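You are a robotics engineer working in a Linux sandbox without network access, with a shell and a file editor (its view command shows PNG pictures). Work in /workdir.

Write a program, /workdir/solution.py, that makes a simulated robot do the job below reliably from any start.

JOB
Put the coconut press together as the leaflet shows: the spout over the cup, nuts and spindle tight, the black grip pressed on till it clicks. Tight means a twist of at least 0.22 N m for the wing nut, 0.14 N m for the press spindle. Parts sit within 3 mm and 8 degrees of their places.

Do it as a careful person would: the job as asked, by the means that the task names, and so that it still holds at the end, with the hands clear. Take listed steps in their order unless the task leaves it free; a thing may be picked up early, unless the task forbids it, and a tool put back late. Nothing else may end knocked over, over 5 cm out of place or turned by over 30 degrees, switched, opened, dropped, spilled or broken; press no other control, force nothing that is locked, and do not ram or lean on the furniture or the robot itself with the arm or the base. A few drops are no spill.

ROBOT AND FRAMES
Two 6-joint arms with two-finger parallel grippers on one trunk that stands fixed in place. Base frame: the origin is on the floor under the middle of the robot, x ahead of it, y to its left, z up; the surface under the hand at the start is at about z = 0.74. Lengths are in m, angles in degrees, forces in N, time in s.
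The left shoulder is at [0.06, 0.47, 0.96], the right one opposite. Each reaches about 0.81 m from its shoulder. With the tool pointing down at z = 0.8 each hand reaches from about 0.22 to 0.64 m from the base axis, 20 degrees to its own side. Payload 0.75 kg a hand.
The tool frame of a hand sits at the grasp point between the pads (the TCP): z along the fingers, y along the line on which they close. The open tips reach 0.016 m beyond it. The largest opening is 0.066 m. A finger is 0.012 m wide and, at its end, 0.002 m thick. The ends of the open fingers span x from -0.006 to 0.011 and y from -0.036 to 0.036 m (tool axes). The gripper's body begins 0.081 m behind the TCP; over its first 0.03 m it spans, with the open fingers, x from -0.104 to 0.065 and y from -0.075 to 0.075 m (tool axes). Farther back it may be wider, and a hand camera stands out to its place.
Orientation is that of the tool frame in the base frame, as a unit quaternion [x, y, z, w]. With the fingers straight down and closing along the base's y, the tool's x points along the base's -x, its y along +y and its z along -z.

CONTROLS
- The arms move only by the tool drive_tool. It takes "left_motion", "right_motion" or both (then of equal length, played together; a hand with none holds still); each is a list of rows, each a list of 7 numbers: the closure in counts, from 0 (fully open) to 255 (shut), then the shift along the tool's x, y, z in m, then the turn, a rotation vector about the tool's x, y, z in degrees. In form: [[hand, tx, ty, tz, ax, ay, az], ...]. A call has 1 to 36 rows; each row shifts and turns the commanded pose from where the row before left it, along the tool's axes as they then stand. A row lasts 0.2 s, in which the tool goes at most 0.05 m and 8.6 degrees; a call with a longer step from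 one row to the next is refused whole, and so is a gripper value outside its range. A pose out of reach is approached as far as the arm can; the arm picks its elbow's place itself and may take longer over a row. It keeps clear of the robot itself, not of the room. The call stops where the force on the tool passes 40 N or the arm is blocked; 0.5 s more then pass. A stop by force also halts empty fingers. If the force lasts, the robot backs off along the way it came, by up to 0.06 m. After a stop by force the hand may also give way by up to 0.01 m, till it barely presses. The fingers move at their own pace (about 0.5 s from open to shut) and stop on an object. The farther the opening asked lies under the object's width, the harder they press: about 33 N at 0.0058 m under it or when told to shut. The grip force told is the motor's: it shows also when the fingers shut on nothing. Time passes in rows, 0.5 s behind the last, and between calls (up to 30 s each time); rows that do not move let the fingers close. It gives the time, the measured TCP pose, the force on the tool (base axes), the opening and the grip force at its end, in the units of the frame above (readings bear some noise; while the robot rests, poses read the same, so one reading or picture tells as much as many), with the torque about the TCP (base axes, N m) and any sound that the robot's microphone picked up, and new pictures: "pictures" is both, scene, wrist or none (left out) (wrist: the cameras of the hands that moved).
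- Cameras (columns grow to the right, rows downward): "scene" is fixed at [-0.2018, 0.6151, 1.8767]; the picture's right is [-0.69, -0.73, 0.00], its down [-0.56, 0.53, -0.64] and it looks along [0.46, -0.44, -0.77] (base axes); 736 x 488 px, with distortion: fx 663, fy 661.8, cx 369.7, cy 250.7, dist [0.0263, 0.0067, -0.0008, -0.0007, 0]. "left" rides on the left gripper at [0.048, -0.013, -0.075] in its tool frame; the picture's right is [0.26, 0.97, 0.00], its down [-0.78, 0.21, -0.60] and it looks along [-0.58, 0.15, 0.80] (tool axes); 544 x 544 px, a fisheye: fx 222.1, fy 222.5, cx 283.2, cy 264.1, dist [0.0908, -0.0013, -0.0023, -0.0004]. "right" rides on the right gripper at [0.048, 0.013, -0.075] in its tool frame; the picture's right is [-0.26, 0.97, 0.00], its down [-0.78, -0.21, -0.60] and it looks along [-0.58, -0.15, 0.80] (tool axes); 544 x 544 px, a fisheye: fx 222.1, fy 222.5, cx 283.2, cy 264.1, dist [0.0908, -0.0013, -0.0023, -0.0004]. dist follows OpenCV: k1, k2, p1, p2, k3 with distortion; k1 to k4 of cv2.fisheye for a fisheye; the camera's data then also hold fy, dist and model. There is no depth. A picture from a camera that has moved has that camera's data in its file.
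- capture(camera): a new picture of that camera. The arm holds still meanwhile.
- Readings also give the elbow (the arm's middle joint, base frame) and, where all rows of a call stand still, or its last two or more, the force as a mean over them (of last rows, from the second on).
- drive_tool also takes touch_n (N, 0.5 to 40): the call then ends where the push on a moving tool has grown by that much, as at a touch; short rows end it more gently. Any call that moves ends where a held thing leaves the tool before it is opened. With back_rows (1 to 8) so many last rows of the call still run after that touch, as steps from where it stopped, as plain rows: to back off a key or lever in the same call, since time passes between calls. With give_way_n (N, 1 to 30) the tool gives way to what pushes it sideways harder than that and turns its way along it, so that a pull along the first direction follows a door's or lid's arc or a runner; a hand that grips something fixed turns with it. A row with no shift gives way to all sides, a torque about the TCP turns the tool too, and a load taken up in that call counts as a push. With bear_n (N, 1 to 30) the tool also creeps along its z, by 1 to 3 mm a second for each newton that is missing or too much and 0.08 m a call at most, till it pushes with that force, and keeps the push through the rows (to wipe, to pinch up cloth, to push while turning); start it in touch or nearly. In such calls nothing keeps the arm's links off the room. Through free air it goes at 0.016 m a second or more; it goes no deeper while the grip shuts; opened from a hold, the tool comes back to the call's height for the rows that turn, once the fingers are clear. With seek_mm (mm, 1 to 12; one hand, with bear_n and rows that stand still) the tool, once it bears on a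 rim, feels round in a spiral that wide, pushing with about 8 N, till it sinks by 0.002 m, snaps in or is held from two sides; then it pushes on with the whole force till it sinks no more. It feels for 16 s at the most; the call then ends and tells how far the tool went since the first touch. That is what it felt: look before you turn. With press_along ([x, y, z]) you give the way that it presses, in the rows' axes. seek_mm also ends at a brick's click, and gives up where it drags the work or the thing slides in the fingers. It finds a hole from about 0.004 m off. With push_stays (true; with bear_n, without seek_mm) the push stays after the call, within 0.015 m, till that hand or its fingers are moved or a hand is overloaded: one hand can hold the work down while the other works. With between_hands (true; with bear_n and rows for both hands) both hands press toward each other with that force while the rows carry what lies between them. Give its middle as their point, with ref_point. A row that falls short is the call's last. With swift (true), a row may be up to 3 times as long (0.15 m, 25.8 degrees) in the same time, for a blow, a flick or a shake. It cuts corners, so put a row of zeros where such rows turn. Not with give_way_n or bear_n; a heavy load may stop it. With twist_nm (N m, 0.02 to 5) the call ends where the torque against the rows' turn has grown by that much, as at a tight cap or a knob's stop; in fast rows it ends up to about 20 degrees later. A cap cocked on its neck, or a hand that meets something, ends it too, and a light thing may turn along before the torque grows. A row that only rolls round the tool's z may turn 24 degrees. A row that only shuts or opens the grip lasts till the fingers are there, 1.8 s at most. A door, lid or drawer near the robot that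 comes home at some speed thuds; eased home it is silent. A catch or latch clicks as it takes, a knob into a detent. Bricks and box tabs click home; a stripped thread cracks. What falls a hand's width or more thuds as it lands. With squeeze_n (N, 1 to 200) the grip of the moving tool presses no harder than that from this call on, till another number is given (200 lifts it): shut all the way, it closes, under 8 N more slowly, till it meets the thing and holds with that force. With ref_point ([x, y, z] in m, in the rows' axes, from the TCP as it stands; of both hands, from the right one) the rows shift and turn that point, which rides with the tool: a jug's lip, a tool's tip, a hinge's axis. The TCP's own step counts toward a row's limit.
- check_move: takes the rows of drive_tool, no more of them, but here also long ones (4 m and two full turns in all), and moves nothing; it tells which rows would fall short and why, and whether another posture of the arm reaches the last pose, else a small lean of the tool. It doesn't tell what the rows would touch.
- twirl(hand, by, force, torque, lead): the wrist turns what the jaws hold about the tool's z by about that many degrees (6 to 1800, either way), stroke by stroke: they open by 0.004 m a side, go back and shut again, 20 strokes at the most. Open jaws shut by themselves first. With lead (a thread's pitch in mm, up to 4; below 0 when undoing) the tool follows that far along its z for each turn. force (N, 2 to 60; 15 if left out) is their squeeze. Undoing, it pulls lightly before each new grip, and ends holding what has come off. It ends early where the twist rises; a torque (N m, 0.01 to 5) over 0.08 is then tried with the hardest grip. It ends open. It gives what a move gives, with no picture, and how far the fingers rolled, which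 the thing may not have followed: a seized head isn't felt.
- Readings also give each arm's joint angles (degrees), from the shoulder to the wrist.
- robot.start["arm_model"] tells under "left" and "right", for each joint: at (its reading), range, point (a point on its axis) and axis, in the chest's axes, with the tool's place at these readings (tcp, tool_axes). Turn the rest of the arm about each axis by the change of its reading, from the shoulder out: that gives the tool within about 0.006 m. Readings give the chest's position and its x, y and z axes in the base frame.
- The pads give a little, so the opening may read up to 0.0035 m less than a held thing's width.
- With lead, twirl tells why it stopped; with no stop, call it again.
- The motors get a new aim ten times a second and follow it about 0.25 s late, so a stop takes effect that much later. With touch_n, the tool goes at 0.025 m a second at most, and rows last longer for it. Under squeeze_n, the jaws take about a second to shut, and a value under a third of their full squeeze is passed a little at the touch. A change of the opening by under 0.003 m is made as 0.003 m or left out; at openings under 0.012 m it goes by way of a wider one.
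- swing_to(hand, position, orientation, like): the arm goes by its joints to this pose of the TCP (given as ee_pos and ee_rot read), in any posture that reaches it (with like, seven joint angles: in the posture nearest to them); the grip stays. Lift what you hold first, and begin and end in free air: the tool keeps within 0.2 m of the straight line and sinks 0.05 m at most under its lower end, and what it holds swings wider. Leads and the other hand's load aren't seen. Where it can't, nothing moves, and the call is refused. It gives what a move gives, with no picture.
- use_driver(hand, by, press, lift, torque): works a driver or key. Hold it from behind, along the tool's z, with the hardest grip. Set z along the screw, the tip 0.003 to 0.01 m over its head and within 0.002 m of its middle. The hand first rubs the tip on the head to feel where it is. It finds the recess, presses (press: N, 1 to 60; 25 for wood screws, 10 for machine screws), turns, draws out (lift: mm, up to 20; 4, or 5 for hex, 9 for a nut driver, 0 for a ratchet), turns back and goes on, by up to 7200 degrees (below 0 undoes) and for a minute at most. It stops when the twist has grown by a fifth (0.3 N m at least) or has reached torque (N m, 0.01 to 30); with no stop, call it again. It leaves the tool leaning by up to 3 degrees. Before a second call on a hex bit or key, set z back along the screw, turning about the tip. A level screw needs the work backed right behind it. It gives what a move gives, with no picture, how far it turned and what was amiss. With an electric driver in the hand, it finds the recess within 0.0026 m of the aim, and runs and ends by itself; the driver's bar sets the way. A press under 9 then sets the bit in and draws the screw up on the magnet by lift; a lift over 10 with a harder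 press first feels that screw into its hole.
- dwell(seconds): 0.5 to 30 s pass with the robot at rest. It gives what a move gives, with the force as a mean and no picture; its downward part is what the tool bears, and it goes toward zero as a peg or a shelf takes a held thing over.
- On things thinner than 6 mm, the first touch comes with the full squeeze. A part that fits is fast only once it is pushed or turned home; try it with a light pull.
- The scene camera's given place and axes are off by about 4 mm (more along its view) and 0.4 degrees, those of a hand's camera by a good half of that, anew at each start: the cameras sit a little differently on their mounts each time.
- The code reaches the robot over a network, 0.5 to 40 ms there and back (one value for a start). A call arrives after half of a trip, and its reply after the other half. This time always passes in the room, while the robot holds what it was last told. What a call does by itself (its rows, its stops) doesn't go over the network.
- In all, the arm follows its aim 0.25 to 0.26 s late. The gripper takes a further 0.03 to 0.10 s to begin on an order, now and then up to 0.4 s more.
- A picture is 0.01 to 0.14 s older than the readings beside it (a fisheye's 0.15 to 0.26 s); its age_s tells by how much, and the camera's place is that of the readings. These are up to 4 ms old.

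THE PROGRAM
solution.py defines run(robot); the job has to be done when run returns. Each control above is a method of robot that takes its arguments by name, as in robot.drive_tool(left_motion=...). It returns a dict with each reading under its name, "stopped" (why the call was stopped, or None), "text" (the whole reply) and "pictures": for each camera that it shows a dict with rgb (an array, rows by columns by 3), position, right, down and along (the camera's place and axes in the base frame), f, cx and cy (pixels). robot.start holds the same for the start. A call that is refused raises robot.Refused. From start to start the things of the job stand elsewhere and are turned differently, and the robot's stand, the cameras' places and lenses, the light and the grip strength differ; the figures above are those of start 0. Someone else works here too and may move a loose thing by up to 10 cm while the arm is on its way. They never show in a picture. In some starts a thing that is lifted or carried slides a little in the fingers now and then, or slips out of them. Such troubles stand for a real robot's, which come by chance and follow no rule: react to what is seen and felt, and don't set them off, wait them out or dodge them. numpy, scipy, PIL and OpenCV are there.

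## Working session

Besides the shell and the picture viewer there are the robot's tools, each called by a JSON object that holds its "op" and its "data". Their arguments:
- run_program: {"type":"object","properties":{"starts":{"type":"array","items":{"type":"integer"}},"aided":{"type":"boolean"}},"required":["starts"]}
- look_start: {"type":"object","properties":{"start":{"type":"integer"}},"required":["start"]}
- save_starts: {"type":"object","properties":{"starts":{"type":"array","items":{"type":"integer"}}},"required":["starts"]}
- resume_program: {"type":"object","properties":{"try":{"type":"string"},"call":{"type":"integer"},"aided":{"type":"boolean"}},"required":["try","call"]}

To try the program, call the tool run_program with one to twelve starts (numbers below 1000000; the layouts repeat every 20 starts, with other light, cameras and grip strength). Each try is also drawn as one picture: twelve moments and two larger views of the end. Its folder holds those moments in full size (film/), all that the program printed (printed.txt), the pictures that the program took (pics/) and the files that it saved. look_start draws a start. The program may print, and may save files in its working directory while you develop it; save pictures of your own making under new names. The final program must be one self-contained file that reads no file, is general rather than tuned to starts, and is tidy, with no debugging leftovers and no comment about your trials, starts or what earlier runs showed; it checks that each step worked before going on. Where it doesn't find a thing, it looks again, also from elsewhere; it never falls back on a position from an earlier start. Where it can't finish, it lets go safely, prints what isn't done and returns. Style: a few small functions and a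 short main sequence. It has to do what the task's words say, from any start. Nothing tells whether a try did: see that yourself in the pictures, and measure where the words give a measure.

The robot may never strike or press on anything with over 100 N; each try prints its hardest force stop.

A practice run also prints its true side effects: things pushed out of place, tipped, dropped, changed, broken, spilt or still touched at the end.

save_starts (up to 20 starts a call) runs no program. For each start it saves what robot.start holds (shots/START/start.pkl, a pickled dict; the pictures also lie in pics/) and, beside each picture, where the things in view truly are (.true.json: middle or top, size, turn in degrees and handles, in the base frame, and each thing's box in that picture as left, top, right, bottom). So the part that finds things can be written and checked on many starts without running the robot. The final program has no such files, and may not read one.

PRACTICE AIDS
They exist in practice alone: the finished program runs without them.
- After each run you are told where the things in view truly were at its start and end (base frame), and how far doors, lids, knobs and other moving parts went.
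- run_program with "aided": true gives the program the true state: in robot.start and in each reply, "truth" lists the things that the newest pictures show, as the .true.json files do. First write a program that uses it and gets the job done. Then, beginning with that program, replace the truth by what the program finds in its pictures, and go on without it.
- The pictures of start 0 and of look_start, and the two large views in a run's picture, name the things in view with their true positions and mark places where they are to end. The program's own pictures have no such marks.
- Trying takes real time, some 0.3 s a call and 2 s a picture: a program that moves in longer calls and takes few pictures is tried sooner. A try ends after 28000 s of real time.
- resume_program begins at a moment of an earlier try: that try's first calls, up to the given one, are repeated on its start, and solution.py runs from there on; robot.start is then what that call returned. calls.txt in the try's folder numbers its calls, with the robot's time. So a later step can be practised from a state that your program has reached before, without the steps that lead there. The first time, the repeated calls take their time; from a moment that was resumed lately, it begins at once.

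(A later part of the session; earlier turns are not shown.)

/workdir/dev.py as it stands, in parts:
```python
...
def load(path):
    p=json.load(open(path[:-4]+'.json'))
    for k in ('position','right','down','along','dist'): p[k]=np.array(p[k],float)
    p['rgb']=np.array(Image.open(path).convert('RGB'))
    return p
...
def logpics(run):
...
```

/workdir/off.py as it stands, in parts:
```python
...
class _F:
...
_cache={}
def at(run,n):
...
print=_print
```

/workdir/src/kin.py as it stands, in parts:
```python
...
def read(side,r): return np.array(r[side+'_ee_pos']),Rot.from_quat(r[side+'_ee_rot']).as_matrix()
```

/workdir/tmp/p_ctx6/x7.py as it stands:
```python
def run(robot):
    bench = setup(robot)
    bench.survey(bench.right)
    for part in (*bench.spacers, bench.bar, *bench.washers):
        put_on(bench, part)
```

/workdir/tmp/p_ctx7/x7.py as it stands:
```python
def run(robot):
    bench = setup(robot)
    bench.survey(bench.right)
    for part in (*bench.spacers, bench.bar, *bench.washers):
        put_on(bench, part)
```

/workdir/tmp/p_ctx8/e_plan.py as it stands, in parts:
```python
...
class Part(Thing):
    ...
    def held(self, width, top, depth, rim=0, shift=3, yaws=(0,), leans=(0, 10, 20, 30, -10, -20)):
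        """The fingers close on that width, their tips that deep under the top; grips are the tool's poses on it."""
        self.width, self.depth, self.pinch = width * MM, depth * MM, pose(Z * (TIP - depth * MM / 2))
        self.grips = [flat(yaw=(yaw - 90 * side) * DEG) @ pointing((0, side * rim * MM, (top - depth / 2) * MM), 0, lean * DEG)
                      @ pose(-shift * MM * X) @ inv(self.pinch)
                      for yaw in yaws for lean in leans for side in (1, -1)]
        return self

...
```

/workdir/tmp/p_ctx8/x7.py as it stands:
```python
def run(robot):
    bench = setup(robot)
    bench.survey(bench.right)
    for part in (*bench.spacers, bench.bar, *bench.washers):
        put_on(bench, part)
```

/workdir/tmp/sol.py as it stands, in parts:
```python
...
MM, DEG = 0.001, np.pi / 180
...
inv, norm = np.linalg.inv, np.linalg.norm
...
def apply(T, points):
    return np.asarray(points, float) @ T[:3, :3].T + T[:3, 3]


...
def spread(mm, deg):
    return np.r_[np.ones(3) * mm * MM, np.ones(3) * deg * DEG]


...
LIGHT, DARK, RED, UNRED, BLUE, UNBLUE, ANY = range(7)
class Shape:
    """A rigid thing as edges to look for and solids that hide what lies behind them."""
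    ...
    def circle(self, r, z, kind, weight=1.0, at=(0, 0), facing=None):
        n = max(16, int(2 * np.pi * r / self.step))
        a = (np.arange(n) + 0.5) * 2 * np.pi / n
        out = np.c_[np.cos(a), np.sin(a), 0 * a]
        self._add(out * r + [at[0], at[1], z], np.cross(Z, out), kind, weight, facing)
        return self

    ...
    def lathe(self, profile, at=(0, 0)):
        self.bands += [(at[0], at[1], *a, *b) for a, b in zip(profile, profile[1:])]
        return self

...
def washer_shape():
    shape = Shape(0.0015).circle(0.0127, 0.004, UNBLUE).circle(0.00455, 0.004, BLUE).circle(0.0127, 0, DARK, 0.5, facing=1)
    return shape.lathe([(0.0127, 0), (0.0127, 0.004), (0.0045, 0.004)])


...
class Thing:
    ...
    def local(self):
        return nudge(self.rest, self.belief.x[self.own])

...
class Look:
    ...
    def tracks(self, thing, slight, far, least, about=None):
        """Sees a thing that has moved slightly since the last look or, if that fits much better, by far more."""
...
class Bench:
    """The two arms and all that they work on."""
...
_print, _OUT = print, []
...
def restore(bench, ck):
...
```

```bash
cd /workdir && cat > tmp/mkheld.py <<'E'
# cache of held-part picture sequences: tmp/held_<name>.pkl
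from off import *
import off,glob,collections,sys
runs=sorted(os.path.basename(os.path.dirname(f)) for f in glob.glob('runs/0[23][894]_*/log.pkl'))
runs=[r for r in runs if r[:3] in('028','029','034')]
OUT=collections.defaultdict(list)
for run in runs:
    s,L,P=logpics(run)
    b=Bench(off._F(s)); seq=collections.defaultdict(list)
    for n in sorted(P):
        e=P[n]
        if 'state' not in e: continue
        restore(b,e['state'])
        for i,p in enumerate(b.parts):
            if p.parent is p.arm and p.arm.side==e['side']:
                seq[(i,p.rest.tobytes())].append(n)
    for (i,_),v in seq.items(): OUT[b.parts[i].name].append((run,i,v))
pickle.dump(dict(OUT),open('tmp/held.pkl','wb'))
E
(ulimit -v 3300000; timeout 500 python3 -c "exec(open('tmp/mkheld.py').read())")
cat > tmp/w3.py <<'E'
from off import *
import off,sys
H=pickle.load(open('tmp/held.pkl','rb'))['washer']
def wA(): return washer_shape()
def base(s): return s.lathe([(0.0127, 0), (0.0127, 0.004), (0.00455, 0.004),(0.00455,0)])
def wB(): return base(Shape(0.0015).circle(0.0127,0.004,ANY).circle(0.00455,0.004,ANY).circle(0.00455,0,ANY).circle(0.0127,0,ANY,1,facing=1))
def wC(): return base(Shape(0.0015).circle(0.0127,0.004,UNBLUE,facing=-1).circle(0.0127,0.004,ANY,0.5).circle(0.00455,0.004,ANY).circle(0.00455,0,ANY).circle(0.0127,0,ANY,1,facing=1))
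def wD(): return base(Shape(0.0015).circle(0.0127,0.004,ANY,facing=-1).circle(0.0127,0.004,LIGHT,0.5,facing=1).circle(0.00455,0.004,ANY).circle(0.00455,0,ANY).circle(0.0127,0,ANY,1,facing=1))
V=dict(A=wA(),B=wB(),C=wC(),D=wD())
res={k:[] for k in V}
cur=None
for run,i,ns in H:
    if run!=cur: off._cache.clear(); cur=run
    looks=[at(run,n) for n in ns]
    line=run[4:]+' %d'%ns[0]
    for k,shape in V.items():
        b0,l0=at(run,ns[0]); p=b0.parts[i]; p.shape=shape; T0=p.local(); sc=[]
        for b,l in looks:
            l0.view=l.view; b0.right.gap=b.right.gap
            l0.things=[p]
            slide = np.array([1, 0.3, 1, 0.3, 1, 0.3])
            l0.tracks(p, spread(0.8, 1.5) * slide, spread(5, 12) * slide, 0.2, p.ready.pinch); sc.append(l0.fit.score)
        D=inv(T0)@p.local(); top=apply(D,[0,0,0.002])-[0,0,0.002]
        Dt=T0[:3,:3]@top
        res[k].append((*(Dt*1e3),np.arccos(min(1,D[2,2]))/DEG,min(sc)))
        line+=' | %s %5.1f %5.1f %5.1f t%4.1f s%.2f'%(k,*res[k][-1])
    print(line,flush=True); off._OUT.clear()
for k,v in res.items():
    v=np.array(v); print(k,'mean',v.mean(0),'sd',v.std(0),'max',abs(v).max(0),'min score',v[:,4].min())
E
(ulimit -v 3300000; timeout 550 python3 -c "exec(open('tmp/w3.py').read())")
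```

```text
     #450 sees washer True 0.69/1.00 moved [ 1.27 -0.72 -0.22] own [ 1.26 -0.71 -0.21  2.04 -3.68  0.01] | err [1.3 1.4 0.6] tilt 4.2 true 3
     #450 sees washer True 0.65/1.00 moved [ 0.2   0.34 -0.15] own [ 1.45 -0.38 -0.37  0.98 -2.84  0.04] | err [1.5 1.7 0.5] tilt 2.9 true 3
     #450 sees washer True 0.62/1.00 moved [-0.1  -0.14  0.45] own [ 1.36 -0.52  0.08 -0.6  -1.87  0.08] | err [1.4 1.5 0.9] tilt 1.8 true 3
     #450 sees washer True 0.62/1.00 moved [-0.   -0.01 -0.07] own [ 1.35 -0.53  0.01 -0.87 -2.07  0.11] | err [1.4 1.5 0.8] tilt 2.1 true 3
     #450 sees washer True 0.59/1.00 moved [ 0.   -0.02 -0.04] own [ 1.36 -0.55 -0.03 -1.43 -1.77  0.13] | err [1.4 1.5 0.8] tilt 2.2 true 3
     #450 sees washer True 0.58/1.00 moved [-0.   -0.02 -0.02] own [ 1.35 -0.56 -0.05 -1.6  -1.81  0.15] | err [1.4 1.5 0.8] tilt 2.3 true 3
     #450 sees washer True 0.64/1.00 moved [ 1.37 -0.44 -0.2 ] own [ 1.36 -0.43 -0.2   0.99 -1.79  0.  ] | err [1.4 1.6 0.6] tilt 2.0 true 3
     #450 sees washer True 0.67/1.00 moved [ 0.16  0.13 -0.26] own [ 1.52 -0.3  -0.46 -0.46 -1.75 -0.03] | err [1.6 1.8 0.4] tilt 1.7 true 3
     #450 sees washer True 0.65/1.00 moved [ 0.02 -0.04  0.06] own [ 1.54 -0.35 -0.4  -1.63 -1.61 -0.  ] | err [1.6 1.7 0.4] tilt 2.2 true 3
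     #450 sees washer True 0.67/1.00 moved [-0.1  -0.13  0.23] own [ 1.43 -0.47 -0.17 -2.35 -1.4   0.02] | err [1.5 1.6 0.6] tilt 2.6 true 3
     #450 sees washer True 0.60/1.00 moved [-0.15 -0.15  0.44] own [ 1.28 -0.62  0.26 -3.34 -0.9   0.05] | err [1.3 1.4 1.1] tilt 3.4 true 3
     #450 sees washer True 0.64/1.00 moved [-0.06 -0.02  0.04] own [ 1.21 -0.64  0.31 -3.47 -0.93  0.06] | err [1.3 1.4 1.1] tilt 3.5 true 3
     #450 sees washer True 0.72/1.00 moved [ 1.41 -0.5  -0.3 ] own [ 1.4  -0.49 -0.3   0.06 -2.03  0.01] | err [1.5 1.6 0.5] tilt 1.9 true 3
     #450 sees washer True 0.72/1.00 moved [0.04 0.09 0.07] own [ 1.44 -0.4  -0.23 -0.56 -1.97 -0.  ] | err [1.5 1.7 0.6] tilt 1.9 true 3
     #450 sees washer True 0.69/1.00 moved [ 0.02 -0.    0.01] own [ 1.47 -0.41 -0.22 -0.62 -2.38 -0.  ] | err [1.5 1.7 0.6] tilt 2.4 true 3
     #450 sees washer True 0.71/1.00 moved [-0.03 -0.05  0.05] own [ 1.44 -0.46 -0.17 -0.97 -2.3   0.  ] | err [1.5 1.6 0.6] tilt 2.4 true 3
     #450 sees washer True 0.65/1.00 moved [ 0.01 -0.02 -0.19] own [ 1.44 -0.48 -0.36  0.3  -3.   -0.04] | err [1.5 1.6 0.5] tilt 2.9 true 3
     #450 sees washer True 0.67/1.00 moved [ 0.02  0.05 -0.14] own [ 1.47 -0.43 -0.5   0.86 -3.43 -0.07] | err [1.5 1.6 0.3] tilt 3.5 true 3
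     #450 sees washer True 0.67/1.00 moved [ 1.26 -0.54  0.05] own [ 1.25 -0.53  0.05  0.04 -1.57  0.01] | err [1.3 1.5 0.9] tilt 1.5 true 3
     #450 sees washer True 0.69/1.00 moved [ 0.2   0.17 -0.4 ] own [ 1.46 -0.37 -0.35 -0.52 -1.87 -0.  ] | err [1.5 1.7 0.5] tilt 1.8 true 3
     #450 sees washer True 0.67/1.00 moved [ 0.05 -0.01 -0.07] own [ 1.51 -0.37 -0.42 -0.86 -2.11  0.01] | err [1.6 1.7 0.4] tilt 2.2 true 3
     #450 sees washer True 0.67/1.00 moved [-0.05 -0.07  0.12] own [ 1.46 -0.44 -0.3  -1.43 -1.93  0.02] | err [1.5 1.6 0.5] tilt 2.3 true 3
     #450 sees washer True 0.57/1.00 moved [-0.18 -0.18  0.52] own [ 1.28 -0.62  0.22 -2.9  -1.1   0.06] | err [1.3 1.4 1. ] tilt 3.0 true 3
     #450 sees washer True 0.63/1.00 moved [-0.12 -0.07  0.17] own [ 1.16 -0.69  0.39 -3.3  -0.97  0.08] | err [1.2 1.4 1.2] tilt 3.3 true 3
start32 450 | A  -0.2  -1.4   0.1 t 2.4 s0.58 | B  -0.1  -1.3  -0.3 t 3.6 s0.60 | C  -0.3  -1.4   0.5 t 3.5 s0.65 | D  -0.1  -1.3  -0.4 t 3.4 s0.57
     #481 sees washer True 0.67/1.00 moved [ 0.24 -0.32 -0.68] own [ 0.25 -0.32 -0.67  0.99 -1.94  0.  ] | err [ 0.6  2.  -0.1] tilt 1.5 true 1
     #481 sees washer True 0.78/1.00 moved [ 0.04  0.01 -0.2 ] own [ 0.28 -0.32 -0.87  1.04 -1.96  0.01] | err [ 0.6  2.  -0.3] tilt 1.6 true 1
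     #481 sees washer True 0.62/1.00 moved [ 0.09  0.01 -0.05] own [ 0.38 -0.31 -0.92  0.69 -1.43  0.01] | err [ 0.7  2.  -0.3] tilt 0.9 true 1
     #481 sees washer True 0.71/1.00 moved [ 0.03  0.01 -0.12] own [ 0.41 -0.29 -1.04  0.61 -1.35  0.01] | err [ 0.7  2.  -0.4] tilt 0.8 true 1
     #481 sees washer True 0.56/1.00 moved [0.03 0.03 0.02] own [ 0.44 -0.26 -1.02  0.5  -1.05  0.01] | err [ 0.8  2.1 -0.4] tilt 0.5 true 1
     #481 sees washer True 0.55/1.00 moved [-0.06 -0.02 -0.01] own [ 0.38 -0.28 -1.03  0.14 -0.28  0.01] | err [ 0.7  2.1 -0.4] tilt 0.4 true 1
     #481 sees washer True 0.67/1.00 moved [ 0.47 -0.27 -1.03] own [ 0.48 -0.26 -1.01 -0.96 -0.29  0.  ] | err [ 0.8  2.1 -0.4] tilt 1.2 true 1
     #481 sees washer True 0.72/1.00 moved [ 0.02 -0.04 -0.14] own [ 0.51 -0.3  -1.15  0.16 -1.74  0.01] | err [ 0.8  2.  -0.6] tilt 1.1 true 1
     #481 sees washer True 0.62/1.00 moved [-0.02  0.04  0.11] own [ 0.49 -0.26 -1.05  0.59 -2.45 -0.01] | err [ 0.8  2.1 -0.4] tilt 1.8 true 1
     #481 sees washer True 0.67/1.00 moved [-0.02  0.    0.03] own [ 0.47 -0.26 -1.02  0.53 -1.52  0.05] | err [ 0.8  2.1 -0.4] tilt 0.9 true 1
     #481 sees washer True 0.60/1.00 moved [-0.11  0.05  0.43] own [ 0.36 -0.21 -0.58 -0.78  0.89  0.06] | err [0.7 2.1 0. ] tilt 1.8 true 1
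     #481 sees washer True 0.59/1.00 moved [-0.2  -0.09  0.12] own [ 0.15 -0.3  -0.46 -1.56  2.14  0.08] | err [0.5 2.  0.1] tilt 3.3 true 1
     #481 sees washer True 0.73/1.00 moved [ 0.39 -0.3  -0.79] own [ 0.4  -0.29 -0.78 -0.72 -0.82  0.  ] | err [ 0.7  2.  -0.2] tilt 0.9 true 1
     #481 sees washer True 0.74/1.00 moved [-0.05 -0.03 -0.09] own [ 0.34 -0.33 -0.87 -0.17 -1.48  0.  ] | err [ 0.7  2.  -0.3] tilt 0.9 true 1
     #481 sees washer True 0.68/1.00 moved [ 0.07  0.03 -0.11] own [ 0.42 -0.29 -0.98 -0.05 -2.28 -0.02] | err [ 0.7  2.  -0.4] tilt 1.6 true 1
     #481 sees washer True 0.71/1.00 moved [ 0.04  0.01 -0.05] own [ 0.45 -0.28 -1.03 -0.32 -1.56  0.  ] | err [ 0.8  2.1 -0.4] tilt 1.0 true 1
     #481 sees washer True 0.61/1.00 moved [0.   0.03 0.2 ] own [ 0.45 -0.25 -0.83 -1.05  0.36  0.03] | err [ 0.8  2.1 -0.2] tilt 1.6 true 1
     #481 sees washer True 0.61/1.00 moved [-0.17 -0.08  0.14] own [ 0.28 -0.33 -0.69 -1.66  1.57  0.04] | err [ 0.6  2.  -0.1] tilt 2.9 true 1
     #481 sees washer True 0.68/1.00 moved [ 0.46 -0.28 -1.01] own [ 0.46 -0.27 -1.   -0.7  -0.62  0.  ] | err [ 0.8  2.1 -0.4] tilt 0.9 true 1
     #481 sees washer True 0.72/1.00 moved [ 0.05 -0.02 -0.18] own [ 0.52 -0.29 -1.17 -0.01 -1.95  0.01] | err [ 0.8  2.  -0.6] tilt 1.3 true 1
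     #481 sees washer True 0.62/1.00 moved [-0.08  0.01  0.24] own [ 0.43 -0.28 -0.93  0.18 -2.12 -0.  ] | err [ 0.7  2.1 -0.3] tilt 1.5 true 1
     #481 sees washer True 0.67/1.00 moved [ 0.03  0.02 -0.08] own [ 0.46 -0.26 -1.01  0.19 -1.68  0.02] | err [ 0.8  2.1 -0.4] tilt 1.0 true 1
     #481 sees washer True 0.56/1.00 moved [-0.15  0.02  0.5 ] own [ 0.3  -0.24 -0.51 -0.75  0.71  0.05] | err [0.6 2.1 0.1] tilt 1.7 true 1
     #481 sees washer True 0.56/1.00 moved [-0.2  -0.07  0.14] own [ 0.1  -0.32 -0.37 -1.53  2.17  0.06] | err [0.4 2.  0.2] tilt 3.3 true 1
start32 481 | A  -0.2  -0.4   1.0 t 0.3 s0.55 | B  -0.1  -0.3   0.5 t 2.6 s0.59 | C  -0.2  -0.4   0.7 t 2.3 s0.61 | D  -0.0  -0.3   0.4 t 2.7 s0.56
     #386 sees washer True 0.61/1.00 moved [-0.19  0.17 -0.18] own [-0.19  0.17 -0.18  0.36  0.28 -0.  ] | err [-8.6 -1.4  0.5] tilt 0.5 true 1
     #386 sees washer True 0.57/0.99 moved [-0.44 -0.36  0.38] own [-0.63 -0.19  0.2   4.17 -1.46 -0.04] | err [-9.1 -1.8  0.9] tilt 4.4 true 1
     #386 sees washer True 0.59/0.99 moved [ 0.01  0.05 -0.53] own [-0.62 -0.14 -0.32  4.91 -1.69 -0.01] | err [-9.1 -1.7  0.3] tilt 5.2 true 1
     #386 sees washer True 0.60/0.99 moved [ 0.05  0.01 -0.24] own [-0.57 -0.13 -0.56  5.7  -2.06  0.01] | err [-9.  -1.7  0.1] tilt 6.0 true 1
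     #386 sees washer True 0.63/0.99 moved [0.02 0.06 0.11] own [-0.56 -0.07 -0.45  5.45 -1.96  0.  ] | err [-9.  -1.6  0.2] tilt 5.7 true 1
     #386 sees washer True 0.54/0.99 moved [-0.02 -0.06  0.1 ] own [-0.58 -0.13 -0.35  5.35 -2.06 -0.02] | err [-9.  -1.7  0.3] tilt 5.7 true 1
     #386 sees washer True 0.60/1.00 moved [-0.23  0.3   0.23] own [-0.22  0.29  0.23  0.52  0.89 -0.  ] | err [-8.7 -1.3  0.9] tilt 1.1 true 1
     #386 sees washer True 0.59/1.00 moved [ 0.07  0.13 -0.35] own [-0.15  0.43 -0.13 -0.75  1.02  0.  ] | err [-8.6 -1.1  0.5] tilt 1.3 true 1
     #386 sees washer True 0.61/0.99 moved [-0.03  0.09 -0.18] own [-0.18  0.51 -0.31 -1.09  1.58 -0.03] | err [-8.6 -1.   0.3] tilt 2.0 true 1
     #386 sees washer True 0.62/0.99 moved [-0.05  0.02 -0.06] own [-0.23  0.53 -0.37 -1.25  1.46 -0.02] | err [-8.7 -1.   0.3] tilt 2.0 true 1
     #386 sees washer True 0.61/0.99 moved [-0.1  -0.07  0.18] own [-0.33  0.46 -0.19 -1.66  1.6  -0.03] | err [-8.8 -1.1  0.5] tilt 2.4 true 1
     #386 sees washer True 0.57/0.99 moved [-0.15 -0.21  0.41] own [-0.48  0.25  0.22 -2.11  2.   -0.04] | err [-8.9 -1.3  0.9] tilt 3.0 true 1
     #386 sees washer True 0.60/1.00 moved [ 0.01  0.44 -0.54] own [ 0.01  0.44 -0.53  0.32 -0.22 -0.  ] | err [-8.4 -1.1  0.1] tilt 0.3 true 1
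     #386 sees washer True 0.67/0.99 moved [-0.28 -0.22  0.3 ] own [-0.27  0.22 -0.24  2.38 -0.49 -0.01] | err [-8.7 -1.3  0.4] tilt 2.4 true 1
     #386 sees washer True 0.62/1.00 moved [-0.03 -0.04 -0.29] own [-0.3   0.17 -0.53  2.92 -0.52  0.01] | err [-8.7 -1.4  0.1] tilt 2.9 true 1
     #386 sees washer True 0.62/1.00 moved [ 0.17  0.16 -0.4 ] own [-0.13  0.33 -0.93  2.77 -0.2   0.04] | err [-8.6 -1.2 -0.3] tilt 2.7 true 1
     #386 sees washer True 0.60/0.99 moved [-0.07 -0.03  0.11] own [-0.2   0.3  -0.82  3.31 -0.45  0.04] | err [-8.6 -1.3 -0.2] tilt 3.3 true 1
     #386 sees washer True 0.56/1.00 moved [-0.08 -0.07  0.2 ] own [-0.28  0.23 -0.62  3.17 -0.05  0.06] | err [-8.7 -1.3  0. ] tilt 3.1 true 1
     #386 sees washer True 0.56/1.00 moved [-0.18  0.34  0.17] own [-0.18  0.34  0.17  0.23  0.13 -0.  ] | err [-8.6 -1.2  0.8] tilt 0.3 true 1
     #386 sees washer True 0.67/1.00 moved [-0.06 -0.11 -0.36] own [-0.24  0.23 -0.19  2.91 -1.26 -0.01] | err [-8.7 -1.3  0.5] tilt 3.1 true 1
     #386 sees washer True 0.62/0.99 moved [-0.05  0.08 -0.24] own [-0.29  0.31 -0.43  3.8  -1.13  0.05] | err [-8.7 -1.3  0.2] tilt 3.9 true 1
     #386 sees washer True 0.64/0.99 moved [ 0.16  0.26 -0.49] own [-0.13  0.56 -0.92  4.2  -1.05  0.09] | err [-8.6 -1.  -0.3] tilt 4.3 true 1
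     #386 sees washer True 0.61/0.99 moved [-0.03  0.03 -0.03] own [-0.16  0.59 -0.95  4.69 -1.4   0.08] | err [-8.6 -1.  -0.3] tilt 4.9 true 1
     #386 sees washer True 0.57/0.99 moved [-0.08 -0.11  0.2 ] own [-0.24  0.48 -0.75  4.42 -1.16  0.09] | err [-8.7 -1.1 -0.1] tilt 4.5 true 1
start33 386 | A   0.6   0.4   0.4 t 5.7 s0.54 | B  -0.1   0.5  -0.2 t 2.9 s0.57 | C   0.0   0.3   0.6 t 3.2 s0.56 | D  -0.1   0.4   0.8 t 4.6 s0.56
     #420 sees washer True 0.51/1.00 moved [ 0.68  0.02 -0.75] own [ 0.68  0.02 -0.74  0.93 -3.82 -0.  ] | err [-8.9 -2.1 -0. ] tilt 3.7 true 1
     #420 sees washer True 0.58/0.99 moved [-0.55 -0.24 -0.45] own [ 0.13 -0.23 -1.19  2.73 -4.59  0.11] | err [-9.5 -2.3 -0.5] tilt 5.1 true 1
     #420 sees washer True 0.57/0.99 moved [-0.05  0.1   0.08] own [ 0.08 -0.13 -1.11  3.57 -4.94  0.15] | err [-9.5 -2.2 -0.4] tilt 5.9 true 1
     #420 sees washer True 0.54/0.99 moved [ 0.33  0.08 -0.63] own [ 0.41 -0.04 -1.73  4.6  -6.38  0.2 ] | err [-9.2 -2.1 -1. ] tilt 7.7 true 1
     #420 sees washer True 0.55/0.99 moved [-0.07 -0.06  0.22] own [ 0.34 -0.11 -1.52  4.44 -5.38  0.29] | err [-9.3 -2.2 -0.8] tilt 6.8 true 1
     #420 sees washer True 0.52/0.98 moved [-0.13  0.02  0.09] own [ 0.21 -0.08 -1.43  4.54 -4.75  0.32] | err [-9.4 -2.2 -0.7] tilt 6.4 true 1
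     #420 sees washer True 0.59/0.99 moved [ 0.43 -0.01  0.13] own [ 0.43 -0.01  0.13  1.16 -0.43  0.  ] | err [-9.2 -2.1  0.8] tilt 1.1 true 1
     #420 sees washer True 0.58/0.98 moved [-0.45 -0.08 -0.49] own [-0.02 -0.09 -0.36  2.84 -1.77  0.  ] | err [-9.6 -2.2  0.4] tilt 3.2 true 1
     #420 sees washer True 0.56/0.98 moved [-0.18 -0.06 -0.02] own [-0.2  -0.14 -0.38  1.94 -0.92 -0.06] | err [-9.8 -2.2  0.3] tilt 2.0 true 1
     #420 sees washer True 0.56/0.99 moved [ 0.7   0.25 -1.06] own [ 0.5   0.11 -1.44  2.58 -2.61 -0.02] | err [-9.1 -2.  -0.7] tilt 3.5 true 1
     #420 sees washer True 0.52/0.99 moved [ 0.43 -0.   -0.55] own [ 0.93  0.11 -1.99  3.55 -3.28  0.12] | err [-8.7 -2.  -1.3] tilt 4.7 true 1
     #420 sees washer True 0.55/0.99 moved [ 0.22  0.09 -0.32] own [ 1.15  0.2  -2.31  4.54 -3.86  0.24] | err [-8.5 -1.9 -1.6] tilt 5.8 true 1
     #420 sees washer True 0.56/1.00 moved [ 0.51 -0.03 -0.04] own [ 0.51 -0.03 -0.03  0.7  -0.98  0.  ] | err [-9.1 -2.1  0.7] tilt 1.0 true 1
     #420 sees washer True 0.58/0.99 moved [-0.26 -0.1  -0.95] own [ 0.25 -0.13 -0.99  1.79 -1.55  0.02] | err [-9.4 -2.2 -0.3] tilt 2.2 true 1
     #420 sees washer True 0.62/0.99 moved [-0.15 -0.    0.18] own [ 0.09 -0.13 -0.81  1.87 -1.17  0.03] | err [-9.5 -2.2 -0.1] tilt 2.1 true 1
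     #420 sees washer True 0.60/0.99 moved [ 0.7   0.21 -1.09] own [ 0.8   0.08 -1.9   2.82 -2.15  0.08] | err [-8.8 -2.  -1.2] tilt 3.4 true 1
     #420 sees washer True 0.57/0.99 moved [-0.14 -0.14  0.31] own [ 0.65 -0.06 -1.59  3.   -1.13  0.16] | err [-8.9 -2.2 -0.9] tilt 3.1 true 1
     #420 sees washer True 0.60/0.99 moved [ 0.02  0.07 -0.13] own [ 0.68  0.01 -1.72  3.41 -0.92  0.17] | err [-8.9 -2.1 -1. ] tilt 3.4 true 1
     #420 sees washer True 0.56/1.00 moved [ 0.42 -0.    0.14] own [ 0.42 -0.    0.14  1.21 -0.74  0.  ] | err [-9.2 -2.1  0.9] tilt 1.3 true 1
     #420 sees washer True 0.56/0.98 moved [-0.14  0.02 -0.9 ] own [ 0.28  0.02 -0.76  2.36 -1.76  0.01] | err [-9.3 -2.1 -0. ] tilt 2.8 true 1
     #420 sees washer True 0.56/0.99 moved [ 0.02 -0.1  -0.42] own [ 0.3  -0.09 -1.18  2.28 -1.43  0.03] | err [-9.3 -2.2 -0.5] tilt 2.6 true 1
     #420 sees washer True 0.58/0.99 moved [ 0.54  0.22 -0.77] own [ 0.84  0.13 -1.94  2.97 -2.41  0.07] | err [-8.8 -2.  -1.2] tilt 3.7 true 1
     #420 sees washer True 0.52/0.99 moved [ 0.17  0.   -0.15] own [ 1.02  0.14 -2.09  3.7  -3.    0.14] | err [-8.6 -2.  -1.4] tilt 4.6 true 1
     #420 sees washer True 0.56/0.99 moved [ 0.14  0.09 -0.19] own [ 1.16  0.23 -2.28  4.72 -3.7   0.24] | err [-8.4 -1.9 -1.6] tilt 5.8 true 1
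start33 420 | A   0.1  -0.2   1.4 t 6.6 s0.51 | B  -0.9  -0.5   2.3 t 6.0 s0.52 | C  -0.5  -0.4   1.7 t 3.5 s0.56 | D  -0.9  -0.5   2.3 t 6.0 s0.52
     #383 sees washer True 0.71/0.99 moved [-0.14  0.21 -1.07] own [-0.14  0.21 -1.06  3.37 -1.64  0.01] | err [-7.7 -8.6 -0.1] tilt 3.1 true 1
     #383 sees washer True 0.71/0.99 moved [ 0.21  0.27 -0.38] own [ 0.07  0.48 -1.43  4.05 -2.22 -0.  ] | err [-7.5 -8.3 -0.4] tilt 4.0 true 1
     #383 sees washer True 0.62/0.99 moved [ 0.02  0.06 -0.02] own [ 0.09  0.54 -1.45  4.11 -1.85  0.05] | err [-7.5 -8.3 -0.5] tilt 3.9 true 1
     #383 sees washer True 0.64/1.00 moved [0.02 0.01 0.08] own [ 0.11  0.55 -1.37  3.72 -1.21  0.09] | err [-7.5 -8.3 -0.4] tilt 3.3 true 1
     #383 sees washer True 0.56/1.00 moved [-0.01 -0.06 -0.02] own [ 0.1   0.49 -1.39  4.06 -0.99  0.12] | err [-7.5 -8.3 -0.4] tilt 3.6 true 1
< truncated lines 106-643 >
...75 -0.38 -3.33 -0.6   0.06] | err [-1.3  2.1 -0.3] tilt 3.0 true 1
     #516 sees washer True 0.55/0.99 moved [-0.05 -0.09  0.19] own [-0.25 -0.65 -0.19 -3.84 -0.62  0.07] | err [-1.3  2.  -0.1] tilt 3.5 true 1
     #516 sees washer True 0.38/0.99 moved [0.14 0.61 0.38] own [-0.23 -1.27  0.2  -6.63 -0.71  0.1 ] | err [-1.2  2.7  0.3] tilt 6.3 true 1
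start72 516 | A   0.6   0.2  -2.0 t 6.2 s0.28 | B  -1.0  -0.3   0.1 t 5.0 s0.42 | C  -0.3  -0.3  -0.9 t 2.5 s0.31 | D  -1.0  -0.3  -0.2 t 6.7 s0.38
     #563 sees washer True 0.49/0.98 moved [-0.1   0.86 -1.88] own [ 0.13  0.85 -1.87  3.05  2.77  0.01] | err [-0.8  1.3 -0.8] tilt 4.4 true 2
     #563 sees washer True 0.48/0.98 moved [-0.16  0.08  1.29] own [-0.01  0.97 -0.57  2.24  1.96 -0.21] | err [-1.   1.4  0.5] tilt 3.2 true 2
     #563 sees washer True 0.32/0.97 moved [ 0.02 -0.38  1.17] own [-0.1   0.6   0.6   4.23  1.36 -0.21] | err [-1.   1.   1.7] tilt 4.6 true 2
     #563 sees washer True 0.35/0.98 moved [-0.02 -0.14  0.92] own [-0.16  0.48  1.52  7.16  0.94 -0.26] | err [-1.   0.9  2.6] tilt 7.3 true 2
     #563 sees washer True 0.26/0.96 moved [-0.07 -0.68  0.77] own [-0.41 -0.16  2.29  9.69  0.61 -0.47] | err [-1.1  0.2  3.4] tilt 9.8 true 2
     #563 sees washer True 0.65/0.98 moved [-0.12  0.69 -0.69] own [ 0.07  0.7  -0.68 -0.34  0.56 -0.01] | err [-0.8  1.1  0.4] tilt 0.8 true 2
     #563 sees washer True 0.55/0.98 moved [-0.05  0.3   0.32] own [ 0.1   1.   -0.37  0.95  0.9  -0.02] | err [-0.9  1.4  0.7] tilt 1.5 true 2
     #563 sees washer True 0.53/0.98 moved [-0.02 -0.07  0.62] own [ 0.06  0.93  0.26  1.76  1.07 -0.02] | err [-0.9  1.4  1.3] tilt 2.3 true 2
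     #563 sees washer True 0.57/0.98 moved [-0.04 -0.01 -0.13] own [0.01 0.93 0.12 1.78 1.44 0.05] | err [-0.9  1.3  1.2] tilt 2.5 true 2
     #563 sees washer True 0.40/0.98 moved [-0.11 -0.03  0.11] own [-0.1   0.93  0.23  1.01  2.01  0.11] | err [-1.1  1.3  1.3] tilt 2.5 true 2
     #563 sees washer True 0.59/0.98 moved [-0.1   1.07 -1.59] own [ 0.18  1.06 -1.58  0.59  1.88  0.01] | err [-0.8  1.5 -0.5] tilt 2.2 true 2
     #563 sees washer True 0.51/0.99 moved [-0.13 -0.22  1.58] own [-0.01  0.88  0.    1.44  1.89 -0.07] | err [-0.9  1.3  1.1] tilt 2.6 true 2
     #563 sees washer True 0.46/0.99 moved [ 0.05 -0.28  0.93] own [-0.03  0.59  0.93  1.75  1.79 -0.08] | err [-0.9  1.   2. ] tilt 2.7 true 2
     #563 sees washer True 0.49/0.99 moved [ 0.   -0.12  0.14] own [-0.06  0.48  1.07  1.7   1.86 -0.08] | err [-0.9  0.9  2.2] tilt 2.8 true 2
     #563 sees washer True 0.29/0.99 moved [-0.02 -0.18  0.7 ] own [-0.14  0.32  1.77  0.88  1.94 -0.1 ] | err [-0.9  0.7  2.9] tilt 2.4 true 2
     #563 sees washer True 0.64/0.98 moved [-0.12  0.87 -1.02] own [ 0.11  0.86 -1.01  1.12  1.32  0.  ] | err [-0.8  1.3  0.1] tilt 2.0 true 2
     #563 sees washer True 0.55/0.98 moved [-0.07  0.17  0.61] own [ 0.08  1.05 -0.4   2.11  1.49 -0.02] | err [-0.9  1.5  0.7] tilt 2.8 true 2
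     #563 sees washer True 0.50/0.98 moved [-0.01 -0.2   0.81] own [ 0.02  0.86  0.41  2.35  1.62 -0.01] | err [-0.9  1.3  1.5] tilt 3.1 true 2
     #563 sees washer True 0.56/0.98 moved [-0.05  0.02 -0.21] own [-0.02  0.89  0.21  2.53  1.89  0.03] | err [-1.   1.3  1.3] tilt 3.4 true 2
     #563 sees washer True 0.34/0.97 moved [-0.18 -0.23  0.49] own [-0.25  0.72  0.69  0.9   2.39  0.05] | err [-1.1  1.1  1.8] tilt 2.8 true 2
start72 563 | A   0.5   0.4  -2.3 t 9.7 s0.26 | B  -0.9   0.0  -0.2 t 2.2 s0.40 | C  -0.3   0.1  -1.8 t 2.1 s0.29 | D  -0.7   0.2  -0.7 t 2.5 s0.34
     #614 sees washer True 0.47/1.00 moved [-0.27  0.78 -1.  ] own [ 0.27 -0.77 -0.99 -4.12 -0.91 -0.02] | err [-1.7  1.4 -0.9] tilt 4.2 true 1
     #614 sees washer True 0.45/1.00 moved [-0.16  0.06  1.53] own [ 0.44 -0.84  0.54 -4.16 -0.02 -0.36] | err [-1.8  1.4  0.6] tilt 4.1 true 1
     #614 sees washer True 0.35/1.00 moved [-0.06 -0.37  1.26] own [ 0.5  -0.46  1.8  -6.43  0.35 -0.41] | err [-1.9  1.1  1.9] tilt 6.4 true 1
     #614 sees washer True 0.31/1.00 moved [-0.04 -0.2   1.01] own [  0.54  -0.26   2.81 -10.29   0.84  -0.57] | err [-1.9  0.9  2.9] tilt 10.3 true 1
     #614 sees washer True 0.32/1.00 moved [-0.14 -0.14  0.61] own [  0.68  -0.12   3.42 -12.96   1.43  -1.01] | err [-2.1  0.7  3.5] tilt 13.0 true 1
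     #614 sees washer True 0.35/1.00 moved [-0.03 -0.03  0.38] own [  0.71  -0.09   3.8  -14.8    1.83  -1.35] | err [-2.1  0.7  3.8] tilt 14.9 true 1
     #614 sees washer True 0.62/1.00 moved [-0.34  0.62  0.05] own [ 0.35 -0.61  0.05  0.47  1.59 -0.05] | err [-1.7  1.2  0.1] tilt 1.5 true 1
     #614 sees washer True 0.55/1.00 moved [0.03 0.21 0.63] own [ 0.32 -0.83  0.67 -1.04  1.   -0.01] | err [-1.7  1.4  0.7] tilt 1.3 true 1
     #614 sees washer True 0.53/1.00 moved [-0.03  0.05  0.17] own [ 0.35 -0.87  0.84 -0.99  0.54  0.05] | err [-1.7  1.5  0.9] tilt 1.0 true 1
     #614 sees washer True 0.56/1.00 moved [-0.03 -0.18  0.38] own [ 0.38 -0.69  1.22 -1.15  0.31  0.06] | err [-1.8  1.3  1.3] tilt 1.1 true 1
     #614 sees washer True 0.46/1.00 moved [-0.06 -0.07 -0.53] own [ 0.44 -0.62  0.69  0.93 -0.15  0.12] | err [-1.8  1.2  0.7] tilt 1.0 true 1
     #614 sees washer True 0.49/1.00 moved [-0.03 -0.12 -0.01] own [ 0.47 -0.5   0.68  1.99 -0.44  0.07] | err [-1.9  1.1  0.7] tilt 2.1 true 1
     #614 sees washer True 0.60/1.00 moved [-0.24  1.06 -0.93] own [ 0.24 -1.06 -0.92 -0.69 -0.23 -0.01] | err [-1.6  1.7 -0.9] tilt 0.8 true 1
     #614 sees washer True 0.50/1.00 moved [-0.14 -0.34  1.89] own [ 0.39 -0.71  0.97 -1.39 -0.11 -0.06] | err [-1.8  1.3  1. ] tilt 1.4 true 1
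     #614 sees washer True 0.45/1.00 moved [-0.07 -0.35  0.94] own [ 0.46 -0.37  1.91 -0.57 -0.11 -0.08] | err [-1.8  1.   2. ] tilt 0.6 true 1
     #614 sees washer True 0.47/1.00 moved [-0.03 -0.23  0.43] own [ 0.49 -0.13  2.34 -0.44 -0.15 -0.08] | err [-1.9  0.7  2.4] tilt 0.5 true 1
     #614 sees washer True 0.34/1.00 moved [-0.1  -0.36  0.79] own [ 0.59  0.23  3.13  0.12 -0.37 -0.1 ] | err [-2.   0.4  3.2] tilt 0.6 true 1
     #614 sees washer True 0.36/1.00 moved [-0.1  -0.13  0.3 ] own [ 0.69  0.36  3.43  0.45 -0.52 -0.13] | err [-2.1  0.3  3.5] tilt 0.9 true 1
     #614 sees washer True 0.61/1.00 moved [-0.27  0.7  -0.08] own [ 0.27 -0.7  -0.08  0.01 -1.23 -0.03] | err [-1.7  1.3 -0. ] tilt 1.4 true 1
     #614 sees washer True 0.54/1.00 moved [-0.13  0.1   0.85] own [ 0.41 -0.8   0.77 -1.64 -1.03 -0.09] | err [-1.8  1.4  0.8] tilt 2.0 true 1
     #614 sees washer True 0.51/1.00 moved [-0.08  0.03  0.09] own [ 0.49 -0.82  0.85 -1.28 -1.34 -0.06] | err [-1.9  1.4  0.9] tilt 2.0 true 1
     #614 sees washer True 0.52/1.00 moved [-0.02 -0.17  0.45] own [ 0.5  -0.65  1.3  -1.5  -1.23 -0.07] | err [-1.9  1.3  1.4] tilt 2.0 true 1
     #614 sees washer True 0.42/0.99 moved [-0.13 -0.16 -0.08] own [ 0.63 -0.49  1.22  0.09 -1.6  -0.09] | err [-2.   1.1  1.3] tilt 1.8 true 1
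     #614 sees washer True 0.43/0.99 moved [-0.04 -0.12  0.17] own [ 0.67 -0.38  1.39  0.56 -1.83 -0.12] | err [-2.1  1.   1.4] tilt 2.1 true 1
start72 614 | A   0.4   0.8  -3.7 t14.9 s0.31 | B  -0.6   0.5  -0.7 t 2.0 s0.46 | C   0.3   0.7  -3.4 t 0.7 s0.34 | D  -0.4   0.6  -1.4 t 1.9 s0.42
     #396 sees washer True 0.56/1.00 moved [-0.53  0.64 -0.25] own [ 0.78 -0.28 -0.25 -5.18 -1.35 -0.07] | err [-7.1 -2.2  0.9] tilt 5.3 true 3
     #396 sees washer True 0.66/1.00 moved [ 0.38  0.62 -0.23] own [ 0.75 -1.   -0.48 -2.81 -2.62  0.53] | err [-6.7 -1.6  0.7] tilt 3.9 true 3
     #396 sees washer True 0.60/1.00 moved [-0.18 -0.15  0.58] own [ 0.83 -0.79  0.1  -0.58 -3.25  0.54] | err [-6.9 -1.8  1.3] tilt 3.5 true 3
     #396 sees washer True 0.63/1.00 moved [-0.05 -0.08  0.12] own [ 0.83 -0.69  0.22  0.03 -3.45  0.46] | err [-6.9 -1.8  1.4] tilt 3.6 true 3
     #396 sees washer True 0.58/1.00 moved [-0.05 -0.08  0.01] own [ 0.83 -0.6   0.23 -0.46 -3.56  0.45] | err [-7.  -1.9  1.4] tilt 3.8 true 3
     #396 sees washer True 0.60/1.00 moved [ 0.    0.01 -0.05] own [ 0.83 -0.61  0.19 -0.36 -3.64  0.43] | err [-7.  -1.9  1.3] tilt 3.8 true 3
     #396 sees washer True 0.63/1.00 moved [-0.32  1.06  0.14] own [ 0.8  -0.75  0.13 -0.27 -3.58 -0.04] | err [-6.9 -1.8  1.3] tilt 3.8 true 3
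     #396 sees washer True 0.66/1.00 moved [0.09 0.01 0.02] own [ 0.72 -0.8   0.15 -0.84 -3.76 -0.06] | err [-6.8 -1.8  1.3] tilt 4.0 true 3
     #396 sees washer True 0.60/1.00 moved [-0.07  0.02  0.2 ] own [ 0.79 -0.78  0.35  0.18 -3.56 -0.11] | err [-6.8 -1.8  1.5] tilt 3.8 true 3
     #396 sees washer True 0.62/1.00 moved [-0.08 -0.03  0.23] own [ 0.85 -0.72  0.57  0.75 -3.38 -0.12] | err [-6.9 -1.8  1.7] tilt 3.7 true 3
     #396 sees washer True 0.61/1.00 moved [-0.03 -0.22 -0.19] own [ 0.76 -0.52  0.38 -1.04 -4.03 -0.11] | err [-6.9 -2.   1.5] tilt 4.3 true 3
     #396 sees washer True 0.61/1.00 moved [ 0.08  0.09 -0.22] own [ 0.74 -0.64  0.16 -1.68 -4.3  -0.03] | err [-6.9 -1.9  1.3] tilt 4.8 true 3
     #396 sees washer True 0.61/1.00 moved [-0.14  1.13 -0.44] own [ 0.68 -0.9  -0.44 -0.27 -2.71 -0.01] | err [-6.7 -1.7  0.7] tilt 2.9 true 3
     #396 sees washer True 0.69/1.00 moved [-0.02 -0.01  0.35] own [ 0.69 -0.88 -0.09 -0.51 -3.37 -0.01] | err [-6.7 -1.8  1.1] tilt 3.6 true 3
     #396 sees washer True 0.63/1.00 moved [-0.19 -0.09  0.49] own [ 0.82 -0.7   0.4   0.49 -3.67 -0.02] | err [-6.9 -1.8  1.6] tilt 3.9 true 3
     #396 sees washer True 0.65/1.00 moved [-0.03 -0.05  0.06] own [ 0.82 -0.64  0.46  0.66 -3.82 -0.05] | err [-6.9 -1.9  1.6] tilt 4.1 true 3
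     #396 sees washer True 0.64/1.00 moved [-0.04 -0.08 -0.08] own [ 0.81 -0.55  0.38 -0.22 -4.2  -0.05] | err [-7.  -2.   1.5] tilt 4.4 true 3
     #396 sees washer True 0.66/1.00 moved [-0.01 -0.03 -0.03] own [ 0.81 -0.52  0.35 -0.47 -4.35 -0.02] | err [-7.  -2.   1.5] tilt 4.5 true 3
     #396 sees washer True 0.59/1.00 moved [-0.16  1.26 -0.35] own [ 0.77 -1.   -0.35 -1.73 -2.01 -0.01] | err [-6.7 -1.6  0.8] tilt 2.7 true 3
     #396 sees washer True 0.65/1.00 moved [ 0.17  0.02 -0.01] own [ 0.63 -1.11 -0.35 -1.65 -2.48  0.07] | err [-6.5 -1.6  0.8] tilt 3.1 true 3
     #396 sees washer True 0.59/1.00 moved [-0.13 -0.08  0.37] own [ 0.7  -0.97  0.02 -0.33 -2.7   0.07] | err [-6.7 -1.7  1.2] tilt 2.9 true 3
     #396 sees washer True 0.61/1.00 moved [-0.16 -0.1   0.39] own [ 0.79 -0.81  0.41  0.37 -2.85  0.04] | err [-6.8 -1.8  1.6] tilt 3.1 true 3
     #396 sees washer True 0.56/1.00 moved [-0.05 -0.13 -0.12] own [ 0.77 -0.67  0.29  0.5  -3.01  0.  ] | err [-6.9 -1.9  1.4] tilt 3.3 true 3
     #396 sees washer True 0.58/1.00 moved [-0.   -0.03 -0.04] own [ 0.75 -0.64  0.24  0.35 -3.23 -0.02] | err [-6.9 -1.9  1.4] tilt 3.4 true 3
start73 396 | A  -0.6   0.7  -0.2 t 3.7 s0.56 | B  -0.6   0.6  -0.2 t 4.6 s0.60 | C  -0.5   0.7  -0.3 t 4.4 s0.61 | D  -0.6   0.6  -0.2 t 3.2 s0.56
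     #425 sees washer True 0.49/1.00 moved [ 0.6  -0.05 -0.61] own [ 0.53  0.26 -0.61  5.34 -2.23  0.1 ] | err [-6.5 -2.  -0.4] tilt 5.5 true 1
     #425 sees washer True 0.58/1.00 moved [-0.14 -0.13  0.38] own [ 0.48  0.08 -0.22  7.28 -1.15  0.48] | err [-6.6 -2.1  0. ] tilt 7.0 true 1
     #425 sees washer True 0.60/1.00 moved [ 0.12  0.17 -0.06] own [ 0.5   0.29 -0.28  8.97 -1.25  0.39] | err [-6.5 -2.  -0. ] tilt 8.7 true 1
     #425 sees washer True 0.61/1.00 moved [ 0.02  0.03 -0.  ] own [ 0.5   0.32 -0.29  9.71 -0.96  0.53] | err [-6.5 -1.9 -0. ] tilt 9.4 true 1
     #425 sees washer True 0.52/1.00 moved [-0.06 -0.1   0.02] own [ 0.5   0.2  -0.26  9.02 -0.86  0.59] | err [-6.5 -2.  -0. ] tilt 8.7 true 1
     #425 sees washer True 0.53/1.00 moved [-0.13 -0.05  0.19] own [ 0.41  0.1  -0.08  8.44 -0.41  0.72] | err [-6.6 -2.1  0.2] tilt 8.1 true 1
     #425 sees washer True 0.60/1.00 moved [ 0.88  0.49 -0.6 ] own [ 0.51  0.87 -0.58  1.42 -0.12  0.05] | err [-6.2 -1.5 -0.3] tilt 1.0 true 1
     #425 sees washer True 0.57/1.00 moved [-0.09  0.02  0.5 ] own [ 0.43  0.84 -0.08 -1.53 -0.72 -0.01] | err [-6.3 -1.4  0.2] tilt 2.1 true 1
     #425 sees washer True 0.52/0.99 moved [-0.07 -0.01  0.08] own [ 0.37  0.8  -0.   -1.86 -1.2   0.12] | err [-6.3 -1.5  0.2] tilt 2.6 true 1
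     #425 sees washer True 0.57/1.00 moved [-0.07 -0.06  0.18] own [ 0.34  0.71  0.17 -2.24 -1.49  0.19] | err [-6.4 -1.5  0.4] tilt 3.1 true 1
     #425 sees washer True 0.57/1.00 moved [-0.19 -0.18  0.43] own [ 0.26  0.46  0.6  -2.68 -1.47  0.17] | err [-6.6 -1.7  0.8] tilt 3.4 true 1
     #425 sees washer True 0.57/0.99 moved [-0.05 -0.02  0.18] own [ 0.22  0.42  0.77 -2.54 -1.15  0.09] | err [-6.6 -1.7  1. ] tilt 3.2 true 1
     #425 sees washer True 0.57/1.00 moved [ 0.97  0.47 -0.86] own [ 0.6   0.89 -0.84  0.96 -0.46  0.07] | err [-6.1 -1.5 -0.6] tilt 0.8 true 1
     #425 sees washer True 0.58/1.00 moved [-0.18 -0.12  0.42] own [ 0.51  0.7  -0.43  1.27 -0.82  0.03] | err [-6.3 -1.6 -0.2] tilt 1.2 true 1
     #425 sees washer True 0.55/1.00 moved [0.12 0.15 0.17] own [ 0.53  0.88 -0.26 -0.74 -1.18 -0.  ] | err [-6.1 -1.5 -0. ] tilt 1.7 true 1
     #425 sees washer True 0.57/1.00 moved [0.02 0.   0.01] own [ 0.54  0.9  -0.25 -1.27 -1.42  0.04] | err [-6.1 -1.5 -0. ] tilt 2.2 true 1
     #425 sees washer True 0.55/1.00 moved [-0.14 -0.12  0.2 ] own [ 0.48  0.72 -0.05 -2.31 -1.41  0.04] | err [-6.3 -1.6  0.2] tilt 3.1 true 1
     #425 sees washer True 0.53/1.00 moved [-0.07 -0.02  0.09] own [ 0.43  0.67  0.04 -2.44 -1.26 -0.01] | err [-6.3 -1.6  0.3] tilt 3.1 true 1
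     #425 sees washer True 0.58/1.00 moved [ 0.95  0.58 -0.85] own [ 0.52  0.99 -0.83  2.55 -0.65  0.04] | err [-6.1 -1.4 -0.6] tilt 2.3 true 1
     #425 sees washer True 0.58/1.00 moved [-0.18 -0.16  0.42] own [ 0.45  0.75 -0.42  3.75 -1.26 -0.06] | err [-6.3 -1.5 -0.2] tilt 3.6 true 1
     #425 sees washer True 0.49/1.00 moved [-0.07 -0.22  0.36] own [ 0.5   0.52 -0.06  3.47 -1.41 -0.08] | err [-6.3 -1.8  0.2] tilt 3.4 true 1
   JUMP washer 0.49 -> 0.58 [  0.2    1.19  -0.13 -14.04   0.84   0.33]
     #425 sees washer True 0.59/1.00 moved [-0.02 -0.02  0.05] own [  0.7    1.69  -0.08 -10.63  -0.49   0.24] | err [-5.6 -0.8  0.2] tilt 11.0 true 1
     #425 sees washer True 0.60/1.00 moved [-0.23 -0.17  0.52] own [  0.59   1.43   0.44 -11.24   0.14   0.12] | err [-5.8 -1.   0.7] tilt 11.6 true 1
     #425 sees washer True 0.59/1.00 moved [-0.1  -0.08  0.26] own [  0.54   1.31   0.7  -11.17   0.72  -0.08] | err [-5.9 -1.1  0.9] tilt 11.6 true 1
start73 425 | A   0.2  -0.4   0.1 t 8.4 s0.49 | B  -0.5  -0.2  -0.8 t 2.8 s0.52 | C  -0.8  -0.4  -0.0 t 2.7 s0.53 | D  -1.7  -0.6  -0.7 t11.2 s0.49
A mean [-0.16  0.1  -0.27  4.19  0.5 ] sd [0.55 0.55 1.27 3.06 0.09] max [ 1.12  1.37  3.73 14.91  0.61] min score 0.2597930034040076
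B mean [-0.53  0.05 -0.24  3.11  0.54] sd [0.44 0.51 0.86 1.07 0.06] max [1.33 1.28 2.33 5.95 0.63] min score 0.4035686676738249
C mean [-0.43  0.03 -0.28  2.62  0.53] sd [0.5  0.55 1.19 0.98 0.11] max [1.44 1.4  3.43 5.03 0.69] min score 0.2915909238963199
D mean [-0.57  0.05 -0.21  3.4   0.52] sd [0.49 0.51 0.98 1.91 0.07] max [ 1.7   1.26  2.34 11.2   0.63] min score 0.34480030699725744
```

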